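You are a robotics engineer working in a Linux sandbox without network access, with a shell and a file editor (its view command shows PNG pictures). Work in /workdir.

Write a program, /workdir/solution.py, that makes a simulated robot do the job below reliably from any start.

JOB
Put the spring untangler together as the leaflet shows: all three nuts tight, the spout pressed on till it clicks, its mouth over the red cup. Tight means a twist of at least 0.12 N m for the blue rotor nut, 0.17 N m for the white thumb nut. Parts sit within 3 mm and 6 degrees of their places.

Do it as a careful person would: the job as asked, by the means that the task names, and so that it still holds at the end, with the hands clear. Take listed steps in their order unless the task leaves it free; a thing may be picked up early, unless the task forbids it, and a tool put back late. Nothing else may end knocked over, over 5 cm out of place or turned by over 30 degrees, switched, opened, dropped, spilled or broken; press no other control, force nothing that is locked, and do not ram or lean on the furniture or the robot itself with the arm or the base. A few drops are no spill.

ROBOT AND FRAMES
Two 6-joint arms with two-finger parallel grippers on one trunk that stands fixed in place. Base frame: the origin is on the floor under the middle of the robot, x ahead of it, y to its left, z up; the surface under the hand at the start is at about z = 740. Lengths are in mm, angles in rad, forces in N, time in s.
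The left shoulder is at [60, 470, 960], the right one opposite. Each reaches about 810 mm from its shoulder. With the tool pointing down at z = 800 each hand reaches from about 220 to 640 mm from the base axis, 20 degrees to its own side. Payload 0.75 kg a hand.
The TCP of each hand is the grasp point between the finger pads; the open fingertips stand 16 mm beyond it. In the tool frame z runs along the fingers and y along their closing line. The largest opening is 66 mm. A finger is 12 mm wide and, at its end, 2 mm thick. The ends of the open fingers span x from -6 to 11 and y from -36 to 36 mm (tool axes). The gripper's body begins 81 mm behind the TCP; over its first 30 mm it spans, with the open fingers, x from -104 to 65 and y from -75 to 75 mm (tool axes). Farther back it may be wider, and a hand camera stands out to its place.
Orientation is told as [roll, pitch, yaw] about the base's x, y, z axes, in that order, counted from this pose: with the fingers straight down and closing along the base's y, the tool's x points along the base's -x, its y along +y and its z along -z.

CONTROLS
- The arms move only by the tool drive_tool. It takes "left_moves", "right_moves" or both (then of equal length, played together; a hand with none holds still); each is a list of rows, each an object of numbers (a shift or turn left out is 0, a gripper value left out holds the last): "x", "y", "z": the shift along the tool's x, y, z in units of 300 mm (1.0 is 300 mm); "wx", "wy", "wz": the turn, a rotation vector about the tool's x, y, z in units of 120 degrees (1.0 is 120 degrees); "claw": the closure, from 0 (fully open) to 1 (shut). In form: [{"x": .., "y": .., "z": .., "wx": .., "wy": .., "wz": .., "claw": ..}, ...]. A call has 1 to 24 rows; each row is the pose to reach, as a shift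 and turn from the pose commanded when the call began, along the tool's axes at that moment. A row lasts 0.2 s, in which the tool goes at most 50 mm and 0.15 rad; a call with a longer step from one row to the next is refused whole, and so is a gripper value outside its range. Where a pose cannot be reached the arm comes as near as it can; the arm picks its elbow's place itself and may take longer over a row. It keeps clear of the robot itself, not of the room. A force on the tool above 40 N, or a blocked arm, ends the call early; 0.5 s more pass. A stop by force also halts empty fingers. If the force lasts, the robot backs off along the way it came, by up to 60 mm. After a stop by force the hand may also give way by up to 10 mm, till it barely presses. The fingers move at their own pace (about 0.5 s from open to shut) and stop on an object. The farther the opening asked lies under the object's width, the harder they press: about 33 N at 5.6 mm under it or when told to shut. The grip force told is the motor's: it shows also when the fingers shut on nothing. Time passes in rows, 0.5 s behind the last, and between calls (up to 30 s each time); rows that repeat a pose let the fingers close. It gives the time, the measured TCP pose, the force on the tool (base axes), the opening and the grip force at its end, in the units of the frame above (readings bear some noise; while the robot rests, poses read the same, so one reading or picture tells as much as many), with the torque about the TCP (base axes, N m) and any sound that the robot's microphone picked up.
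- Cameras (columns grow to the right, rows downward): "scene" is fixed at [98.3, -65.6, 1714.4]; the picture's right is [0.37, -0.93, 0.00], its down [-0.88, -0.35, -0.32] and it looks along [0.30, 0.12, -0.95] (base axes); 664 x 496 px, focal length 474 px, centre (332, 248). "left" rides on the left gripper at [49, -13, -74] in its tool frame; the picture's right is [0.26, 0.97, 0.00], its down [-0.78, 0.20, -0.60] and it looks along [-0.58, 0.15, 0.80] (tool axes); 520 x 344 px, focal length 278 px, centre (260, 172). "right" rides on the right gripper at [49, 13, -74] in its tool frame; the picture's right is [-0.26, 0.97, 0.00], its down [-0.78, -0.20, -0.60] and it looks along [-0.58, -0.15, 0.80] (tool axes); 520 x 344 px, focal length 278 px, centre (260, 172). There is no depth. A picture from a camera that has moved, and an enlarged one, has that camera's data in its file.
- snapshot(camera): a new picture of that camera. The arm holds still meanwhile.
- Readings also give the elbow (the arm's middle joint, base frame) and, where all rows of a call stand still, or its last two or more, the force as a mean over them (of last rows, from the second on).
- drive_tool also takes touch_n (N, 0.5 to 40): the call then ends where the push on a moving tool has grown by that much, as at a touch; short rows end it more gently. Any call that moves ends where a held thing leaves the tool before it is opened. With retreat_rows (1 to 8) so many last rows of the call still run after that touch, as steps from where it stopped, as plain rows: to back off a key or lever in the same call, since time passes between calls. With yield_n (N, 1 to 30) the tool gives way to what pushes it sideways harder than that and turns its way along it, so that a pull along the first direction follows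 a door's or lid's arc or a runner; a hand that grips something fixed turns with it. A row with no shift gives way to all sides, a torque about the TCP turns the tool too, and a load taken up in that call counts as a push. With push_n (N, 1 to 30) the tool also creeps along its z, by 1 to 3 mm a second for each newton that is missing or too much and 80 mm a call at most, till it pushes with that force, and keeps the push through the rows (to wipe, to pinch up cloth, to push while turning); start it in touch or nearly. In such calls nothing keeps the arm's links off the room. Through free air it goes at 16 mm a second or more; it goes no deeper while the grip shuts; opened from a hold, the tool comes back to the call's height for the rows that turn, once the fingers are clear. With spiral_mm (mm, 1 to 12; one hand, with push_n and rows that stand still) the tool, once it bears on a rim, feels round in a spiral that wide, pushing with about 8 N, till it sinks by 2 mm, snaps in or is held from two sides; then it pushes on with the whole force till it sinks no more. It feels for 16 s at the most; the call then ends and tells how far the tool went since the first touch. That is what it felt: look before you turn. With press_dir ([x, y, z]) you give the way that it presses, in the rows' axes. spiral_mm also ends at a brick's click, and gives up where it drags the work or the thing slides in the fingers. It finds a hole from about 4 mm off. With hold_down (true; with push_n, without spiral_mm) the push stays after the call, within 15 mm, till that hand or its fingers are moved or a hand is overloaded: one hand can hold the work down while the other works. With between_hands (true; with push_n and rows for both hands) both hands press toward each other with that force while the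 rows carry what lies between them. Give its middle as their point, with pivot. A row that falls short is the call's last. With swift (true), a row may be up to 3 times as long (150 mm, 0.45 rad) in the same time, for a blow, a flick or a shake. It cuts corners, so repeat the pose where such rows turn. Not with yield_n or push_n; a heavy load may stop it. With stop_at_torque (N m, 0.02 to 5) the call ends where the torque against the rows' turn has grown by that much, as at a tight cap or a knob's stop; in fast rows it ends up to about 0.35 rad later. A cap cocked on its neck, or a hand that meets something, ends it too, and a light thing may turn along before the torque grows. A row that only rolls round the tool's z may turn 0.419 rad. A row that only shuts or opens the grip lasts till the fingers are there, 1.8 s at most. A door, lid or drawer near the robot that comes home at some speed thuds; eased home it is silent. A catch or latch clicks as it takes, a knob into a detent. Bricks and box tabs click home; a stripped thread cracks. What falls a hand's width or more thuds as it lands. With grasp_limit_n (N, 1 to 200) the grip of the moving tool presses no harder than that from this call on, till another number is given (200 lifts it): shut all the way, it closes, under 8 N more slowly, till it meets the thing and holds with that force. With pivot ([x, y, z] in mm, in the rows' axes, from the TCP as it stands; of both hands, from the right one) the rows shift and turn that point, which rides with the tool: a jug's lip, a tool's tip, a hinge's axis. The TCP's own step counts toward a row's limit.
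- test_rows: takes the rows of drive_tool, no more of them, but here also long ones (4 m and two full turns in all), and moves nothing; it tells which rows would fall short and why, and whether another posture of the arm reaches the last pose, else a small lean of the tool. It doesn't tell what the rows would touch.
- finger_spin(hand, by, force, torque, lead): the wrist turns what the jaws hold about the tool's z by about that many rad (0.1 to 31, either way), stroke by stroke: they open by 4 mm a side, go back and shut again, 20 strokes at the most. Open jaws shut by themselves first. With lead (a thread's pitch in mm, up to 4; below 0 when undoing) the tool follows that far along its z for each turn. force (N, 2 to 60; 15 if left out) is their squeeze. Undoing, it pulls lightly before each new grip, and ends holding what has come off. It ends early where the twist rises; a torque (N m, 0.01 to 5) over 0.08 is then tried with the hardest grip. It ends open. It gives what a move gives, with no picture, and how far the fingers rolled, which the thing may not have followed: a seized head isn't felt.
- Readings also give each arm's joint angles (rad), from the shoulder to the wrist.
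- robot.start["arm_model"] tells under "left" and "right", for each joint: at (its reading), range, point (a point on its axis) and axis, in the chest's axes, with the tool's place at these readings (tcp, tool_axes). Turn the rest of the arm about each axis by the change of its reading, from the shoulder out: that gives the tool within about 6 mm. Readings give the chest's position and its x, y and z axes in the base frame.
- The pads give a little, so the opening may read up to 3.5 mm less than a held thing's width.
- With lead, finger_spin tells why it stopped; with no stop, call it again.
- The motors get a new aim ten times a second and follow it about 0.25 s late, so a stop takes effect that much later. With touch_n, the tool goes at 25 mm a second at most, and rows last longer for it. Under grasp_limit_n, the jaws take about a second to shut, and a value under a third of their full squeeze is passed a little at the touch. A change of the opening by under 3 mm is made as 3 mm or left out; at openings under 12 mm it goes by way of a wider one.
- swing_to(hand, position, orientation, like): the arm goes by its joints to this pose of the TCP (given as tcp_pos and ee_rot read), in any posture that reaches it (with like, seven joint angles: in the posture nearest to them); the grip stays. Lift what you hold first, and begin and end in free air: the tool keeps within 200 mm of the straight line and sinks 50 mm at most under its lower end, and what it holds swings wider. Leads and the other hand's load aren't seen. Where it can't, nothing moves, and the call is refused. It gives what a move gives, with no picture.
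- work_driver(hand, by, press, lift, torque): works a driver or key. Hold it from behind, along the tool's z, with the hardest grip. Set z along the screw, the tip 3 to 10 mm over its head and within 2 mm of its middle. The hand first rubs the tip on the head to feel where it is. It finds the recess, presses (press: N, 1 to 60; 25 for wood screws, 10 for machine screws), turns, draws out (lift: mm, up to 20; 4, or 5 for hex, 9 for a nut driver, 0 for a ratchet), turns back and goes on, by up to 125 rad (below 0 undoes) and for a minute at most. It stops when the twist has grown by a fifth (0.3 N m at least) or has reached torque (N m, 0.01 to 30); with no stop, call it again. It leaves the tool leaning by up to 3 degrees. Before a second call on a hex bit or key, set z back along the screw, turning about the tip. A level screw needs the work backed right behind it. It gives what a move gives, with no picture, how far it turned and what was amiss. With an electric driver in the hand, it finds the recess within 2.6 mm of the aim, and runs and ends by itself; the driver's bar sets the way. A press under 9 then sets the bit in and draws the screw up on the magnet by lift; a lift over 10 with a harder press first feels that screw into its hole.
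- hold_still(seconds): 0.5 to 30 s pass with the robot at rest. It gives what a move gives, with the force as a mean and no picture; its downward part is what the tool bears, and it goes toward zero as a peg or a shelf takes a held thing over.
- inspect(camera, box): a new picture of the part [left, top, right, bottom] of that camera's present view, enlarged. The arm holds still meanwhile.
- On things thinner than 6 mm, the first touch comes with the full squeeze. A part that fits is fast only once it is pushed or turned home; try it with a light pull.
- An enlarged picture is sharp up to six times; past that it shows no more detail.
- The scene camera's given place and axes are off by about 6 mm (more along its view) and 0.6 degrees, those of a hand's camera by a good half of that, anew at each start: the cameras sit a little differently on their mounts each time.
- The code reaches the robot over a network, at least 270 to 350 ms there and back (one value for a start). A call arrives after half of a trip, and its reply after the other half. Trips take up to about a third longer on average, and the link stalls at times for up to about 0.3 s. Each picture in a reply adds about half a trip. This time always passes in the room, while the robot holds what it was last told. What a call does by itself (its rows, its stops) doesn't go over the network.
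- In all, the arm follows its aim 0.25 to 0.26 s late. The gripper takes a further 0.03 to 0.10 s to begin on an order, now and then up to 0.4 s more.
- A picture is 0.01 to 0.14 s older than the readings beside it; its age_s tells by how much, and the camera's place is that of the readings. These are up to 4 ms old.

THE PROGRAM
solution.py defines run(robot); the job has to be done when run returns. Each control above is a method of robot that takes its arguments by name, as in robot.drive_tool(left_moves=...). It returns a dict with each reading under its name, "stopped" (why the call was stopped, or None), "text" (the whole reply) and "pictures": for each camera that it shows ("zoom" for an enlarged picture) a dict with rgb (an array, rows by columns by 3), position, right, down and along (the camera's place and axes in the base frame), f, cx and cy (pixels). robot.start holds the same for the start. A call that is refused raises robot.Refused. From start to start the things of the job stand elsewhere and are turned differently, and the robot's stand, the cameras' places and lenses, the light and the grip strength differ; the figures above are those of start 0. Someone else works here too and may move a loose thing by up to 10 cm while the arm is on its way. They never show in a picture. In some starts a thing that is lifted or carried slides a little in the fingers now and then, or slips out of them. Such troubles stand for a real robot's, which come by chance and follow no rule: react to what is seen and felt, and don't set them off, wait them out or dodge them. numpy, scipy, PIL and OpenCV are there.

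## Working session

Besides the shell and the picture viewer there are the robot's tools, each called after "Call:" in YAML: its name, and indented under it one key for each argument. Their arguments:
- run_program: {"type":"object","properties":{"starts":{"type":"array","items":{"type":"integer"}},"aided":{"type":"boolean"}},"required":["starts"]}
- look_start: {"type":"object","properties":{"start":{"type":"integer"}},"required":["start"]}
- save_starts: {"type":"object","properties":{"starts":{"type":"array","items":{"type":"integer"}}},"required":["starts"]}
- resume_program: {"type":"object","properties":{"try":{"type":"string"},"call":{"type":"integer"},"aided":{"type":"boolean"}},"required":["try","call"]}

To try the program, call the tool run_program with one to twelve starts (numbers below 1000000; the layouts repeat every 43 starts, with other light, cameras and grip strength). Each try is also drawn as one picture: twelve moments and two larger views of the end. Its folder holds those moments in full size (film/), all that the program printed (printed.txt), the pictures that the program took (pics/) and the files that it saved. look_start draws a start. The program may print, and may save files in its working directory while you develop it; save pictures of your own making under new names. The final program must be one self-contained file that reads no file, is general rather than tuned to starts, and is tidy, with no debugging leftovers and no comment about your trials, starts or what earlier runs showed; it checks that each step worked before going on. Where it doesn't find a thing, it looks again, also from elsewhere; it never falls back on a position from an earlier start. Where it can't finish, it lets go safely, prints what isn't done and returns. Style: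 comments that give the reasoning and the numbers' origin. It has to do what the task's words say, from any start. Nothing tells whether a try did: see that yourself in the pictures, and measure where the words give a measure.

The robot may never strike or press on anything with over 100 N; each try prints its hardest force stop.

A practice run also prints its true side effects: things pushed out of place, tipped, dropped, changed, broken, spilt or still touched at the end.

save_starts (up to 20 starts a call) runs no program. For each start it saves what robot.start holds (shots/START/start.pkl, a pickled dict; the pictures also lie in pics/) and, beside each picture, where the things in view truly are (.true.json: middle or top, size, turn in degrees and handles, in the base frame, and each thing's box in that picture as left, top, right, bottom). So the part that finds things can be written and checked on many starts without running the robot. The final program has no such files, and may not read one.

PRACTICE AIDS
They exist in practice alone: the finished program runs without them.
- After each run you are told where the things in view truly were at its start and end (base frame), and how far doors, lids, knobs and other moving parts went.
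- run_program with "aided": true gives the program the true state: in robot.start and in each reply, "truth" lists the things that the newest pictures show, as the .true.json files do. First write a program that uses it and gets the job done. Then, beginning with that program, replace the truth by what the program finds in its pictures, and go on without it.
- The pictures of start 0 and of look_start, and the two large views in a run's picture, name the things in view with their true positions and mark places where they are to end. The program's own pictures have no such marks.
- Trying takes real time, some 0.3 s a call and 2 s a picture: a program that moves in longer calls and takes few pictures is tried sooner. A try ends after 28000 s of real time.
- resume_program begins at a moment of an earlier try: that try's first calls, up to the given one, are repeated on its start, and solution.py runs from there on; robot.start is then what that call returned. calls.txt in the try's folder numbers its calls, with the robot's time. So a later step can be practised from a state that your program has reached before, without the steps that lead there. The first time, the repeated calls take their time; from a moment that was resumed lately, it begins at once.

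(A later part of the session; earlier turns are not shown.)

```bash
cd /workdir && cat src/80_job.py src/25_parts.py
```

```text
# ------------------------------------------------------------------------------------- the job

class Job(Fitter):
    """The leaflet's steps, and what is done when one goes wrong."""

    def steps(self):
        rotor, blue, drum, lid, white, twin, cup, spout, funnel = self.parts
        # One white nut alone would tip the lid, so the first waits just over its seat.
        return [("calibrate the cameras on the base", self.calibrate),
                ("find the parts", self.survey),
                ("draw the base into reach", self.draw_base_near),
                ("put the rotor on", lambda: self.add(rotor)),
                ("screw the blue nut tight", lambda: self.add_nut(blue)),
                ("put the drum on", lambda: self.add(drum)),
                ("put the lid on", lambda: self.add(lid)),
                ("run the first white nut down", lambda: self.add_nut(white, 0.6)),
                ("screw the second white nut tight", lambda: self.add_nut(twin)),
                ("screw the first white nut tight", lambda: self.add_nut(white)),
                ("put the cup in its dish", lambda: self.add(cup)),
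                ("press the spout on", lambda: self.add(spout)),
                ("put the funnel in its socket", lambda: self.add(funnel)),
                ("look the work over", self.look_over)]

    def survey(self):
        for part in self.search([self.board, *self.parts]):
            log(f"  the {part.name} doesn't show yet")

    def add(self, part):
        """Fits a part, unless that is done, and sees that it sits right."""
        arm = self.takers(part)[0]
        self.free_hands(but=part)
        if not part.fitted:
            self.choose(part)
            if not self.placings(part):
                self.draw_base_near()
            arm = self.fetch(part)
            self.put_on(part, arm)
            if part.name == "spout":
                self.press_home(part, arm)
            part.fitted, part.height = True, THREAD * (part.name in TWIST)
            self.let_go(arm)
            self.back_off(arm)
        self.confirm(part, arm)

    def add_nut(self, part, stop_short=0.0):
        if not part.fitted:
            self.add(part)
        self.free_hands()
        self.screw(part, stop_short)

    def choose(self, part):
        """Makes sure that the part's whereabouts are known; of two alike, it gets the handier."""
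        if self.holder(part):
            return
        shoulder = SHOULDER[self.takers(part)[0].hand]
        alike = [p for p in self.loose() if p.name == part.name]
        if alike:
            nearest = min(alike, key=lambda p: norm(p.T[:3, 3] - shoulder))
            part.T, nearest.T = nearest.T, part.T
        elif self.search([part]):
            raise Trouble(f"the {part.name} is nowhere to be seen")

    def look_over(self):
        """The parts that a later step might have brushed against."""
        for part in self.parts[-3:]:
            self.add(part)

    def withdraw(self, arm):
        """Gets a hand out of whatever it is in or on."""
        room, cloud = self.room(extra=[self.outline(self.other(arm))]), self.load(arm)
        if min(room.clearance(arm.tool(), cloud), above_table(arm.tool(), cloud)) > 15:
            return
        arm.relax()
        if arm.holding:
            self.lift(arm, 32)
        else:
            arm.open_to(arm.opening + 8, grasp_limit_n=200)
            self.back_off(arm)

    def recover(self, afresh):
        """Frees the hands, with `afresh` also of what they hold, and takes stock."""
        self.course = []
        for arm in sorted(self.arms.values(), key=lambda arm: bool(arm.holding)):
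            self.withdraw(arm)
            if arm.holding and afresh:
                self.put_away(arm, self.takers(arm.holding[0]))
            if not arm.holding:
                self.park(arm)
        if self.calibrated:
            self.review()

    def review(self):
        """Something has moved, so other things may have, too."""
        lost = [p for p in self.parts if not p.fitted and not self.holder(p) and p.T is None]
        due = next((p for p in self.parts if not p.fitted), None)
        known = [self.base, *self.loose()]
        if due in lost and due.astray:
            self.search_on_top(due)
            lost = [p for p in lost if p.T is None]
        for arm in self.arms.values():
            self.park(arm)
        unseen = [p for p in known if not convincing(
            p.name, self.close_view("scene", p, p.T, resting(p, p.T, 1.0), 12)[1])]
        for part in unseen:                           # it may only be hidden from the scene camera
            arm = self.watcher(part.T[:3, 3])
            if part is self.base:
                self.find_base(arm)
            else:
                self.look_from_above(arm, middle_of(part.name, part.T))
                lost += [part] * (not self.update(arm, part, 3.0))
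        self.search(lost)

    def persist(self, step):
        for attempt in range(6):
            try:
                if attempt:
                    self.recover(afresh=attempt % 2 == 0)
                step()
                return True
            except Trouble as trouble:
                log(f"  {trouble}")
        return False

    def leave(self):
        """Sets down what is still held and takes the hands away."""
        def unload(arm):
            if arm.holding:
                self.put_away(arm, [])
        for arm in sorted(self.arms.values(), key=lambda arm: bool(arm.holding)):
            for move in (self.withdraw, unload, self.park):
                try:
                    move(arm)
                except Trouble as trouble:
                    log(f"  {trouble}")


def run(robot):
    job = Job(robot)
    steps = job.steps()
    while steps:
        log(steps[0][0])
        if not job.persist(steps[0][1]):
            break
        steps.pop(0)
    job.leave()
    for doubt in sorted(job.doubts):
        log("In doubt:", doubt)
    log("Not done: " + "; ".join(title for title, _ in steps) if steps else "All steps are done.")


# ------------------------------------------------------------------------------ parts and holds

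class Hold:
    """A way to grip a part: the tool's pose in the part's frame, and the width between the pads."""

    def __init__(self, contact, closing, approach, width, beyond=6.0, pad=PAD_X, fits=True,
                 cost=0.0):
        R = np.array([np.cross(closing, approach), closing, approach]).T
        self.G = pose(contact - R @ (pad, 0, FINGER_TIP - beyond), R)
        self.contact, self.width, self.beyond, self.cost = contact, width, beyond, cost
        self.fits = fits                              # whether the part can be assembled so
        self.opening, self.margin = min(width + 13, WIDEST), 2.5      # margin: to its neighbours

    def slid(self, G):
        """This hold as it has really turned out."""
        hold = copy(self)
        hold.G = G
        return hold

    def snug(self):
        """This hold for a tight spot: the fingers open less and don't go as deep."""
        hold = self.slid(self.G @ pose((0, 0, 2.5 - self.beyond)))
        hold.opening, hold.margin = self.width + 6.5, 1.4
        return hold


def fan(contact, closing, approach, width, leans, both=False, **details):
    """Holds that lean about the closing line, so that the pads stay flat on the part."""
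    closings = [np.array(closing, float)] + both * [-np.array(closing, float)]
    return [Hold(np.array(contact, float), c, turn(np.multiply(closing, lean * DEG)) @ approach,
                 width, **details) for c in closings for lean in leans]


def make_holds():
    x, y, down = np.eye(3)[0], np.eye(3)[1], -UP
    upright = (0, 15, -15, 30, -30, 42, -42, 52, -52)
    fallen = (70, -70, 90, -90, 110, -110, 135, -135, 160, -160, 180)
    holds = {
        "rotor": (fan((20, 0, 11.5), y, down, 3, upright[:3], beyond=5)
                  + fan((21, 0, 11.5), y, down, 3, upright[:7], True, beyond=2.5, fits=False,
                        cost=1)),
        "drum": fan((0, 38.5, 62), y, down, 3, upright, True, beyond=7),
        "lid": [h for a in np.arange(12) * PI / 6
                for h in fan((SOCKET_X, 0, 17), rz(a) @ y, down, 24.8, upright[:7], beyond=5.5)],
        "spout": fan((3, 0, 25.5), y, down, 15.8, (0, 12, -12), True),
        "base": []}
    for a in np.arange(24) * PI / 12:                 # round things, which let the base swivel
        holds["base"] += fan((DISH_X, 0, 72), rz(a) @ y, down, 57, upright)
        holds["base"] += fan((0, 0, 90), rz(a) @ y, down, 7.8, upright, cost=2)
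    for side in (1, -1):
        for along in (30, 38, 46):
            holds["spout"] += fan((along, 0, SPOUT_RISE), UP, side * y, 15.8, upright, True,
                                  beyond=4.5, fits=False)
        for leg, width in (((SPOUT_SPAN, 0, 3), 15.8), ((0, 0, 8), 22)):
            holds["spout"] += fan(leg, x, side * y, width, upright, True, beyond=4.5, fits=False,
                                  cost=2)
    for name, height, width in (("cup", 36, 48), ("funnel", 47, 56)):
        holds[name] = fan((0, 0, height), y, down, width, upright)
        holds[name] += fan((0, 0, height), y, down, width, fallen, fits=False)
    for name, width in (("blue nut", 23), ("white nut", 24.4)):
        # To be spun, a nut has to sit on the wrist's axis.
        holds[name] = fan((0, 0, 10), y, down, width, (0,), pad=0)
        holds[name] += fan((0, 0, 10), y, down, width, upright[1:] + fallen[:6], fits=False)
        holds[name] += fan((0, 0, 6.4), y, down, width, fallen[6:], beyond=3.5, fits=False)
    return holds


HOLDS = make_holds()
ROUND = [pose(R=rz(a)) for a in np.arange(24) * PI / 12]
# Turns about its own axis that leave a part looking the same.
SAME = {"rotor": ROUND[::6], **dict.fromkeys(("lid", "spout", "base", "board"), ROUND[:1])}


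class Part:
    """`place` is its pose on the base, `entry` how far above that it meets what it goes on."""

    def __init__(self, name, place=(0, 0, 0), entry=0.0):
        self.name, self.shape = name, SHAPES[name]
        self.place, self.entry = pose(place), entry
        self.hover = 45.0 if name == "drum" else entry + 16           # the drum, over the rotor
        self.T, self.fitted = None, False             # T: where it lies; None while not known
        self.hold = self.came_from = None             # how and where it was last picked up
        self.astray = False                           # whether it may have landed on the untangler
        self.height, self.tight = 0.0, False          # of a nut on its thread
        self.same = SAME.get(name, ROUND)
        self.turns = ROUND if name == "rotor" else self.same          # that it may be fitted with


def make_parts():
    """In the leaflet's order."""
    hub, lid = COLLAR_TOP + ROTOR_HEIGHT, RING_TOP + DRUM_HEIGHT
    return [Part("rotor", (0, 0, COLLAR_TOP), SHAFT_TIP - COLLAR_TOP),
            Part("blue nut", (0, 0, hub), SHAFT_TIP - hub),
            Part("drum", (0, 0, RING_TOP), DISC_TOP - RING_TOP),
            Part("lid", (0, 0, lid), ROD_TIP - lid),
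            Part("white nut", (0, ROD_Y, LID_TOP), ROD_TIP - LID_TOP),
            Part("white nut", (0, -ROD_Y, LID_TOP), ROD_TIP - LID_TOP),
            Part("cup", (DISH_X, 0, DISH_FLOOR), DISH_TOP - DISH_FLOOR),
            Part("spout", (SPIGOT_X, 0, LID_TOP), SPIGOT_TOP - LID_THICK),
            Part("funnel", (SOCKET_X, 0, lid + SOCKET_TOP - FUNNEL_SUNK), FUNNEL_SUNK)]


# Thin plastic is held gently, in N.
GRIP_LIMIT = {"cup": 12, "funnel": 12}


def laid(name, R):
    """The pose in which a thing in this attitude touches the table, centred on the origin."""
    points = skin(name) @ R[:3, :3].T
    low, high = points.min(0), points.max(0)
    return pose(-np.r_[(low + high)[:2] / 2, low[2]], R[:3, :3])


def make_rests():
    """The attitudes in which each thing can lie on the table, the usual one first."""
    side, over = ry(PI / 2), rx(PI)
    # On its side the funnel rests on its band and the tip of its stem, the spout on its collar.
    rests = {"blue nut": [side, over], "white nut": [side, over], "cup": [side, over],
             "rotor": [over], "lid": [over], "drum": [side], "base": [], "board": [],
             "funnel": [ry(np.arctan2(42, 20)), over]}
    rests = {name: [np.eye(3)] + more for name, more in rests.items()}
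    rests["spout"] = [ry(2.5 * DEG) @ rx(side * 90 * DEG) for side in (1, -1)]
    return {name: [laid(name, R) for R in rests[name]] for name in rests}


RESTS = make_rests()


def levelled(name, T):
    """T set exactly to a resting attitude, if it is within 4 degrees of one."""
    middle = skin(name).mean(0)
    for rest in RESTS[name] if name != "spout" else []:
        up = T[:3, :3] @ rest[2, :3]
        if name not in SAME:                          # a round thing rests at any turn
            up = T[:3, :3] @ np.r_[unit(T[2, :2] + 1e-9) * norm(rest[2, :2]), rest[2, 2]]
        if up[2] > np.cos(4 * DEG):
            R = turn(np.cross(up, UP)) @ T[:3, :3]
            return pose(apply(T, middle) - R @ middle, R)
    return T


def spinless(part, cov):
    """Takes the freedom to turn about its own axis from a round thing: no picture shows it."""
    if part.name in SAME:
        return cov
    keep = np.diag([1, 1, 1, 1, 1, 0.0])
    return keep @ cov @ keep + spread(0.01, 0.01)


def perched(name, T):
    """Whether a thing is up on the untangler rather than down on the table."""
    return apply(T, skin(name))[:, 2].min() > TABLE + 40


def resting(part, T, shift, height=0.8, tilt=0.5):
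    """Uncertainty of a thing that lies about and may be `shift` mm off."""
    if part.name == "spout":                          # it may lie propped on other things
        height, tilt = max(height, 0.5 + 0.5 * shift), max(tilt, 1 + shift)
    elif perched(part.name, T):
        height, tilt = max(height, 1 + shift), max(tilt, 2 + 2 * shift)
    return spinless(part, seen_from(pose(middle_of(part.name, T)), T, (shift, shift, height),
                                    (tilt, tilt, 1.5 * shift)))


def convincing(name, found):
    """The drum has hardly a colour of its own, and glare can hide the lid's."""
    paint = found.paint > 0.45 or name == "lid" and found.edges > 0.7
    if name == "drum":                                # on its side, any straight edge would fit it
        paint = found.paint > 0.1 or found.T[2, 2] > 0.9
    return (found.count >= (300 if name == "base" else 20) and found.edges > 0.45
            and found.all_round > 0.12 and paint)
```

```bash
cd /workdir && cat src/60_bench.py
```

```text
# ------------------------------------------------------------------------- moving and looking

PARKED = {hand: pose((250, -400 * MIRROR[hand], 1100), DOWN) for hand in HANDS}
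# The table within the arms' reach, in cells that one enlarged picture shows sharply enough.
CELLS = [np.array([(x + dx, y + dy, TABLE) for dx, dy in product((0, 160), (0, 190))])
         for x, y in product(range(190, 660, 160), range(-370, 380, 190))]
TOWER = skin("base")[skin("base")[:, 2] > 14]         # all of the base but its plate
LOOKOUTS = [np.array([x, y, TABLE]) for y, x in product((30, 240, -200), (530, 320))]


def log(*words):
    print(*words, flush=True)


class Bench:
    """What is known of the table, how the arms move over it, and how things are found on it."""

    def __init__(self, robot):
        self.rig = Rig(robot)
        self.arms = self.rig.arms
        self.base, self.board, self.parts = Part("base"), Part("board"), make_parts()
        self.clutter = Clutter()
        self.clutter.carve(self.rig.lenses["scene"])
        self.course = []                              # poses that the base is about to go through
        self.mirages = []                             # where a close look didn't find a part
        self.doubts = set()                           # to be told at the end
        self.rng, self.calibrated = np.random.default_rng(0), False

    # What stands where.

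    def holder(self, part):
        return next((a for a in self.arms.values() if a.holding and a.holding[0] is part), None)

    def other(self, arm):
        return next(a for a in self.arms.values() if a is not arm)

    def watcher(self, point):
        """The arm that is to look at a point: the nearer one, unless its view is blocked."""
        return min(self.arms.values(),
                   key=lambda arm: (bool(arm.holding), norm(point - SHOULDER[arm.hand])))

    def loose(self):
        return [p for p in self.parts if not p.fitted and p.T is not None and not self.holder(p)]

    def body(self, part):
        """A part's shape; for the base, together with all that has been fitted to it."""
        return alone(part.name) + [(p.shape, raised(p.place, p.height)) for p in self.parts
                                   if p.fitted and part is self.base]

    def things(self, without=()):
        """(part, pose) of all that has a model and isn't in a hand."""
        things = [(p, p.T) for p in (self.base, self.board, *self.loose()) if p.T is not None]
        if self.base not in without:
            things += [(p, self.base.T @ raised(p.place, p.height)) for p in self.parts if p.fitted]
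        return [(p, T) for p, T in things if p not in without]

    def room(self, without=(), extra=()):
        return Room(self.clutter.points(), PLATFORM, *extra,
                    *(apply(T, skin(p.name)) for p, T in self.things(without)))

    def site(self):
        """Where the base is going to stand."""
        return self.course[-1] if self.course else self.base.T

    def later_room(self, part, without=(), extra=()):
        """The room as it will be when this part's turn comes."""
        turns = [k for k, p in enumerate(self.parts) if p.name == part.name]
        built = [apply(self.site() @ p.place, skin(p.name)) for p in self.parts[:turns[-1]]]
        built.append(smeared(apply(self.site(), skin("base")), 8 * bool(self.course)))
        return self.room([part, self.base, *self.parts[:turns[0]], *without], [*built, *extra])

    def load(self, arm):
        """The gripper's points and those of what it holds."""
        cloud = gripper(round(arm.opening))
        if arm.holding:
            part, H = arm.holding
            points = apply(H, skin(part.name)[::5])
            cloud = np.vstack([cloud, np.c_[points, np.ones(len(points))]])
        return cloud

    def outline(self, arm):
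        return apply(arm.tool(), self.load(arm)[:, :3])

    # Moving.

    def checked(self, arm, reply):
        if arm.holding:
            self.feel_held(arm, "left the tool" in (reply["stopped"] or ""))
        if reply["stopped"]:
            raise Trouble(f"the {arm.hand} arm was stopped: {reply['stopped']}")

    def feel_held(self, arm, gone=False):
        """The fingers close up when a thing leaves them."""
        part = arm.holding[0]
        if gone or arm.opening < max(0.3, 0.5 * part.hold.width - 2):
            arm.holding, part.T = None, None
            part.astray = norm((arm.tool() - self.base.T)[:2, 3]) < 150
            arm.open_to(part.hold.opening, grasp_limit_n=200)
            raise Trouble(f"the {part.name} has slipped out of the fingers")

    def travel(self, arm, T):
        other, parking = self.other(arm), T is PARKED[arm.hand]
        if not parking and not other.holding:
            self.park(other)
        goal = arm.joints(T)
        if goal is None:
            raise Trouble(f"the {arm.hand} arm can't reach there")
        room = self.room(extra=[self.outline(other)])
        path, short = route(arm, goal, room, self.load(arm))
        if short > 9 and not parking:
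            raise Trouble(f"the {arm.hand} arm has no clear way")
        self.checked(arm, arm.follow(path, speed=26.0 if arm.holding or short > 9 else 36.0))
        arm.correct_aim(path)

    def park(self, arm):
        if norm(gap(arm.tool(), PARKED[arm.hand])[:3]) > 60:
            self.travel(arm, PARKED[arm.hand])

    def slide(self, arm, T, speed=12.0):
        self.checked(arm, arm.slide(T, speed))

    def lower(self, arm, T):
        """Goes down to T in short stages, or until the hand stops following.

        The joints are soft, so an aim a few mm beyond a contact presses with a few newtons.
        """
        stalls = 0
        for _ in range(14):
            left = (arm.tool() - T)[2, 3]
            if left < 0.5 or stalls == 2:
                break
            self.slide(arm, raised(T, left - min(7.0, left + 2) - 2 * stalls), speed=3.0)
            stalls = stalls + 1 if left - (arm.tool() - T)[2, 3] < 0.8 else 0

    def viewpoints(self, arm, target, count):
        """Postures high over the table from which the target shows just beyond the fingers."""
        mount, room, found = camera_mount(arm.hand), self.room(), []
        ray = mount[:3, :3] @ unit((0, -0.22, 1))
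        for _ in range(20000):
            eye = self.rng.uniform((240, -330, 1030), (560, 330, 1160))
            R, sight = rz(self.rng.uniform(-PI, PI)) @ DOWN, unit(target - eye)
            R = turn(unit(np.cross(R @ ray, sight)) * np.arccos(R @ ray @ sight)) @ R
            T = pose(eye - R @ mount[:3, 3], R)
            cost, q = strain(arm, T)
            if cost < 6 and T[2, 3] > 970 and room.clearance(T, self.load(arm), 45) > 40:
                found.append(q)
                if len(found) == count:
                    return np.array(found)
        raise Trouble(f"the {arm.hand} arm has nowhere to look from")

    def look_from_above(self, arm, target):
        """Each time from a new place: the nearest to the target of a few."""
        tools = [arm.tool(q) for q in self.viewpoints(arm, target, 4)]
        self.travel(arm, min(tools, key=lambda T: norm(T[:3, 3] - target)))

    # Looking at a thing that is believed to be somewhere.

    def close_view(self, camera, part, T, cov, margin, earlier=()):
        """A new close-up, and the part fitted to it and to any earlier ones."""
        picture = self.rig.close_up(camera, apply(T, skin(part.name)[::20]), margin)
        if picture is None:
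            return None, Fit(T)
        others = [(p.shape, A) for p, A in self.things([part]) if norm((A - T)[:3, 3]) < 200]
        for arm in self.arms.values():
            if arm.holding and arm.holding[0] is not part:
                others.append((arm.holding[0].shape, arm.tool() @ arm.holding[1]))
            if arm.holding and arm.hand != camera:
                others.append((fingers_shape(round(arm.opening)), arm.tool()))
        # The rotor's disc fits at any turn, so its blades are tried all round.
        turns = ROUND[:6] if part.name == "rotor" and part in self.loose() else ROUND[:1]
        fits = [(T @ S, fit([picture, *earlier], self.body(part), T @ S, cov, others))
                for S in turns]
        T, found = max(fits, key=lambda tried: tried[1].edges + 0.02 * (tried is fits[0]))
        if not earlier:
            found.T = tempered(part.name, found, T, cov, picture.pose[:3, 3])
        return picture, found

    def update(self, arm, part, shift):
        """Brings a loose part's pose up to date; tells whether it showed."""
        for cov, margin in ((resting(part, part.T, shift), 6 + 2 * shift),
                            (resting(part, part.T, 9, height=7, tilt=5), 30)):
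            found = self.close_view(arm.hand, part, part.T, cov, margin)[1]
            if convincing(part.name, found):
                part.T = levelled(part.name, found.T)
                return True
        return False

    def look_at(self, arm, part, shift):
        if part is self.base:
            self.check_base(arm, shift)
        elif not self.update(arm, part, shift):
            self.doubt_place(part)
            raise Trouble(f"the {part.name} isn't where it was")

    def doubt_place(self, part):
        """The part has to be found anew, and near here only a hand's camera will be believed."""
        self.mirages.append((part.name, middle_of(part.name, part.T)))
        part.T = None

    def look_at_base(self, arm, shift):
        """Fits the base to new pictures until it holds still; tells whether it showed."""
        for _ in range(5):
            before, cov = self.base.T, spread([shift, shift, 0.2], [0.1, 0.1, 0.7 * shift])
            found = self.close_view(arm.hand, self.base, before, cov, 3 * shift)[1]
            if found.edges < 0.48 or found.count < 60:
                return False
            # It stands level on the table, and what counts is where its upper end is.
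            self.base.T = flat(*apply(found.T, 90 * UP)[:2], yaw_of(found.T), before[2, 3])
            moved = norm(gap(before, self.base.T) * (1, 1, 0, 0, 0, 80))
            if max(shift, moved) < 2:
                break
            shift = max(min(shift, moved / 2), 0.8)
        return True

    def check_base(self, arm, shift):
        """Brings the base's pose up to date; if it doesn't show from here, the hand goes up."""
        if not self.look_at_base(arm, shift):
            self.find_base(arm)

    def find_base(self, arm):
        """From above all of the base shows, so that a wrong match is told from the right one."""
        if arm.holding:                               # that would block the view
            self.park(arm)
            arm = self.other(arm)
        for k in range(5):
            if k == 2 and self.search([self.base]):
                break
            self.look_from_above(arm, apply(self.base.T, (34, 0, 90)))
            if self.look_at_base(arm, 9.0):
                return
        raise Trouble("the base is nowhere to be seen")

    def measure_held(self, arm, camera=None):
        """Finds how the part really lies in the fingers; tells whether it showed."""
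        self.feel_held(arm)
        part, H = arm.holding
        T, pads = arm.tool() @ H, arm.tool() @ pose((PAD_X, 0, 10))
        # It can slide and turn between the pads far more than across them.
        for shift, degrees in (((1.2, 0.5, 1.2), (2, 3, 2)), ((4, 1, 4), (5, 14, 6))):
            cov = spinless(part, seen_from(pads, T, shift, degrees))
            picture, found = self.close_view(camera or arm.hand, part, T, cov, 8 + 3 * shift[0])
            if found.count >= 20 and found.edges > 0.45:
                arm.holding = part, inv(arm.tool(None if camera else picture.q)) @ found.T
                return True
        return False

    # Searching the table.

    def grounded(self, part, T, eye):
        """One view tells little of distance: T is moved along the line of sight until the thing
        rests on the table, the peg board or the base's plate."""
        if perched(part.name, T):
            return T
        points = apply(T, skin(part.name))
        floor = np.full(len(points), TABLE)
        for slab, top in ((self.board, 12), (self.base, 10)):
            if slab.T is not None and part in self.parts:
                normals, limits, _ = slab.shape.blocks[0]
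                below = apply(inv(slab.T), points) * (1, 1, 0) + 5 * UP
                floor[(below @ normals.T < limits - 3).all(1)] = TABLE + top
        ray = eye - middle_of(part.name, T)
        return pose(ray / ray[2] * (floor - points[:, 2]).max()) @ T

    def identify(self, camera, part, guesses):
        """Tries the best guesses for each resting attitude on close-ups; the winner or None."""
        name, size, tried, best = part.name, size_of(part.name), [], (0.72, None)
        alike = Room(*(apply(T, skin(p.name)) for p, T in self.things([part])
                       if colour_of(p.name) == colour_of(name) and p in self.parts))
        beside = Room(*(apply(p.T, skin(p.name)) for p in self.loose() if p is not part)).points
        # From afar, the same thing would be mistaken for the part again.
        wrong = [at for kind, at in self.mirages if kind == name and camera == "scene"]
        guesses = [guess for guess in guesses
                   if all(norm(middle_of(name, guess[2]) - at) > 9 + 0.4 * size for at in wrong)]
        guesses.sort(key=lambda guess: -guess[0])
        for merit, rest, T in guesses:
            middle, near = middle_of(name, T), [at for k, at in tried if k == rest]
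            if (merit < (0.55 if rest else 0.4) * guesses[0][0] or len(near) == (2 if rest else 4)
                    or any(norm(middle - at) < size for at in near)
                    or alike.tree.query(middle)[0] < 8.5):
                continue
            tried.append((rest, middle))
            T = self.grounded(part, T, self.rig.camera_pose(camera)[:3, 3])
            cov = resting(part, T, 2 + 0.06 * size, *((8, 14) if name == "spout" else (3, 1)))
            picture, found = self.close_view(camera, part, T, cov, 14)
            if name == "spout":                       # its outline changes as it tilts
                picture, found = self.close_view(camera, part, found.T, 0.4 * cov, 14)
            if convincing(name, found):
                # Upside down, a thing shows only some of the same edges, and those fit as well.
                # So does the rim of some larger thing, on one side, and any straight edge fits the
                # circles of a thing on its side. A mere glimpse fits anything.
                on_side = name not in SAME and abs(found.T[2, 2]) < 0.3
                merit = (found.merit + 0.12 * (rest <= 0)
                         - (3 if on_side else 1.5) * max(0.45 - found.all_round, 0)
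                         - 0.6 * spill(picture, name, found.T, beside)
                         - 0.3 * ramp(found.count, 70, 20))
                if merit > best[0]:
                    best = merit, self.grounded(part, levelled(name, found.T), picture.pose[:3, 3])
        return best[1]

    def search_on_top(self, part):
        """Looks for a dropped part on the untangler: about its own place, or lying on top."""
        place = self.base.T @ part.place
        level = LID_TOP if part.name == "cup" else part.place[2, 3]
        cell = apply(self.base.T, level * UP) + [*product((-35, 35), (-35, 35), [0])]
        arm = self.watcher(place[:3, 3])
        self.look_from_above(arm, place[:3, 3])
        picture = self.rig.close_up(arm.hand, cell, 50)
        guesses = scan(picture, part.name, self.body(part), cell) if picture else []
        guesses.append((max([0.3] + [merit for merit, *_ in guesses]), -1,
                        raised(place, min(part.entry / 2, 6))))
        part.T = self.identify(arm.hand, part, guesses)

    def search(self, parts):
        """Looks for things all over the table, with the scene camera and then with the hands'
        from one place after another. Returns those that it doesn't find."""
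        # What may lie on top of others, or carry them, comes first.
        missing = sorted(parts, key=lambda part: part.name not in ("base", "board", "spout"))
        for target in [None, *LOOKOUTS]:
            if not missing:
                break
            if target is None:
                camera, cells = "scene", CELLS
                for arm in self.arms.values():
                    self.park(arm)
            else:
                arm = self.watcher(target)
                camera, cells = arm.hand, [c for c in CELLS if norm(c.mean(0) - target) < 240]
                self.look_from_above(arm, target)
                arm.open_to(WIDEST)
            guesses = {part.name: [] for part in missing}
            # The base's round tower would pass for the faint drum.
            tower = () if self.base in missing else apply(self.base.T, TOWER)
            for cell in cells:
                picture = self.rig.close_up(camera, np.vstack([cell, cell + 50 * UP]), 30)
                if picture is not None:
                    self.clutter.carve(picture)
                    for name, part in {part.name: part for part in missing}.items():
                        guesses[name] += scan(picture, name, self.body(part), cell, tower)
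            for part in missing[:]:
                T = self.identify(camera, part, guesses[part.name])
                # From afar, a cup or a nut looks much the same either way up.
                if T is not None and (camera != "scene" or T[2, 2] > -0.9):
                    part.T = T
                    self.clutter.explain(apply(T, skin(part.name)))
                    missing.remove(part)
        return missing

    # Calibration.

    def base_view(self, picture, shift, degrees):
        """The base as a camera that may be this far off shows it, first wide, then enlarged."""
        B = self.base.T
        cov = seen_from(picture.pose, B, shift, degrees) + spread((10, 10, 3), (0.5, 0.5, 2))
        found = fit([picture], alone("base"), B, cov)
        picture.cache.clear()
        if found.edges > 0.45:
            picture = self.rig.close_up(picture.camera, apply(found.T, skin("base")[::50]), 10)
            found = fit([picture], alone("base"), found.T,
                        np.linalg.inv(0.1 * found.information + np.linalg.inv(cov)))
            picture.cache.clear()
            if found.edges > 0.58:
                return [(picture, inv(picture.pose) @ found.T, found.information)]
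        return []

    def finger_view(self, arm, picture):
        tool, blinds, picture.blinds = arm.tool(picture.q), picture.blinds, []
        found = fit([picture], [(fingers_shape(picture.opening), np.eye(4))], tool,
                    seen_from(picture.pose, tool, 4, 0.3) + spread(0.01, 0.01))
        picture.blinds = blinds
        return [(picture, inv(picture.pose) @ found.T, found.information)] * (found.edges > 0.85)

    def calibrate(self):
        """Each hand camera looks at the base from eight sides, and at its own fingers."""
        if self.search([self.base]):
            raise Trouble("the base is nowhere to be seen")
        scene_views, base_views, finger_views, wide = [], [], [], []
        for arm in self.arms.values():
            postures = self.viewpoints(arm, apply(self.base.T, (34, 0, 70)), 120)
            scaled, chosen, views = postures / postures.std(0), [0], []
            while len(chosen) < 8:                    # as unlike as can be
                apart = np.linalg.norm(scaled[:, None] - scaled[chosen], axis=2).min(1)
                chosen.append(apart.argmax())
            for k, q in enumerate(sorted(postures[chosen], key=lambda q: q[5])):
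                # An arm may be in the scene camera's way, so it tries until it has a good view.
                scene_views = scene_views or self.base_view(self.rig.snapshot("scene"), 6, 0.6)
                self.travel(arm, arm.tool(q))
                arm.open_to((WIDEST, 48)[k % 2])
                wide.append(self.rig.snapshot(arm.hand))
                finger_views += self.finger_view(arm, wide[-1])
                views += self.base_view(wide[-1], 8, 2.5)
            if len(views) < 6:
                raise Trouble(f"the {arm.hand} camera doesn't make out the base")
            base_views += views
        self.base.T, misses = self.rig.calibrate(scene_views + base_views, finger_views,
                                                 self.base.T)
        log(f"calibrated on {len(scene_views)} + {len(base_views)} + {len(finger_views)} views, "
            f"which miss by {np.median(misses):.1f} to {misses.max():.1f} standard deviations")
        if np.quantile(misses, 0.8) > 6:
            raise Trouble("the views of the base disagree")
        self.clutter, self.calibrated = Clutter(), True
        for picture in wide:
            self.rig.place(picture)
            self.clutter.carve(picture)
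            picture.cache.clear()
        self.clutter.carve(self.rig.snapshot("scene"))
        self.clutter.explain(apply(self.base.T, skin("base")))
```

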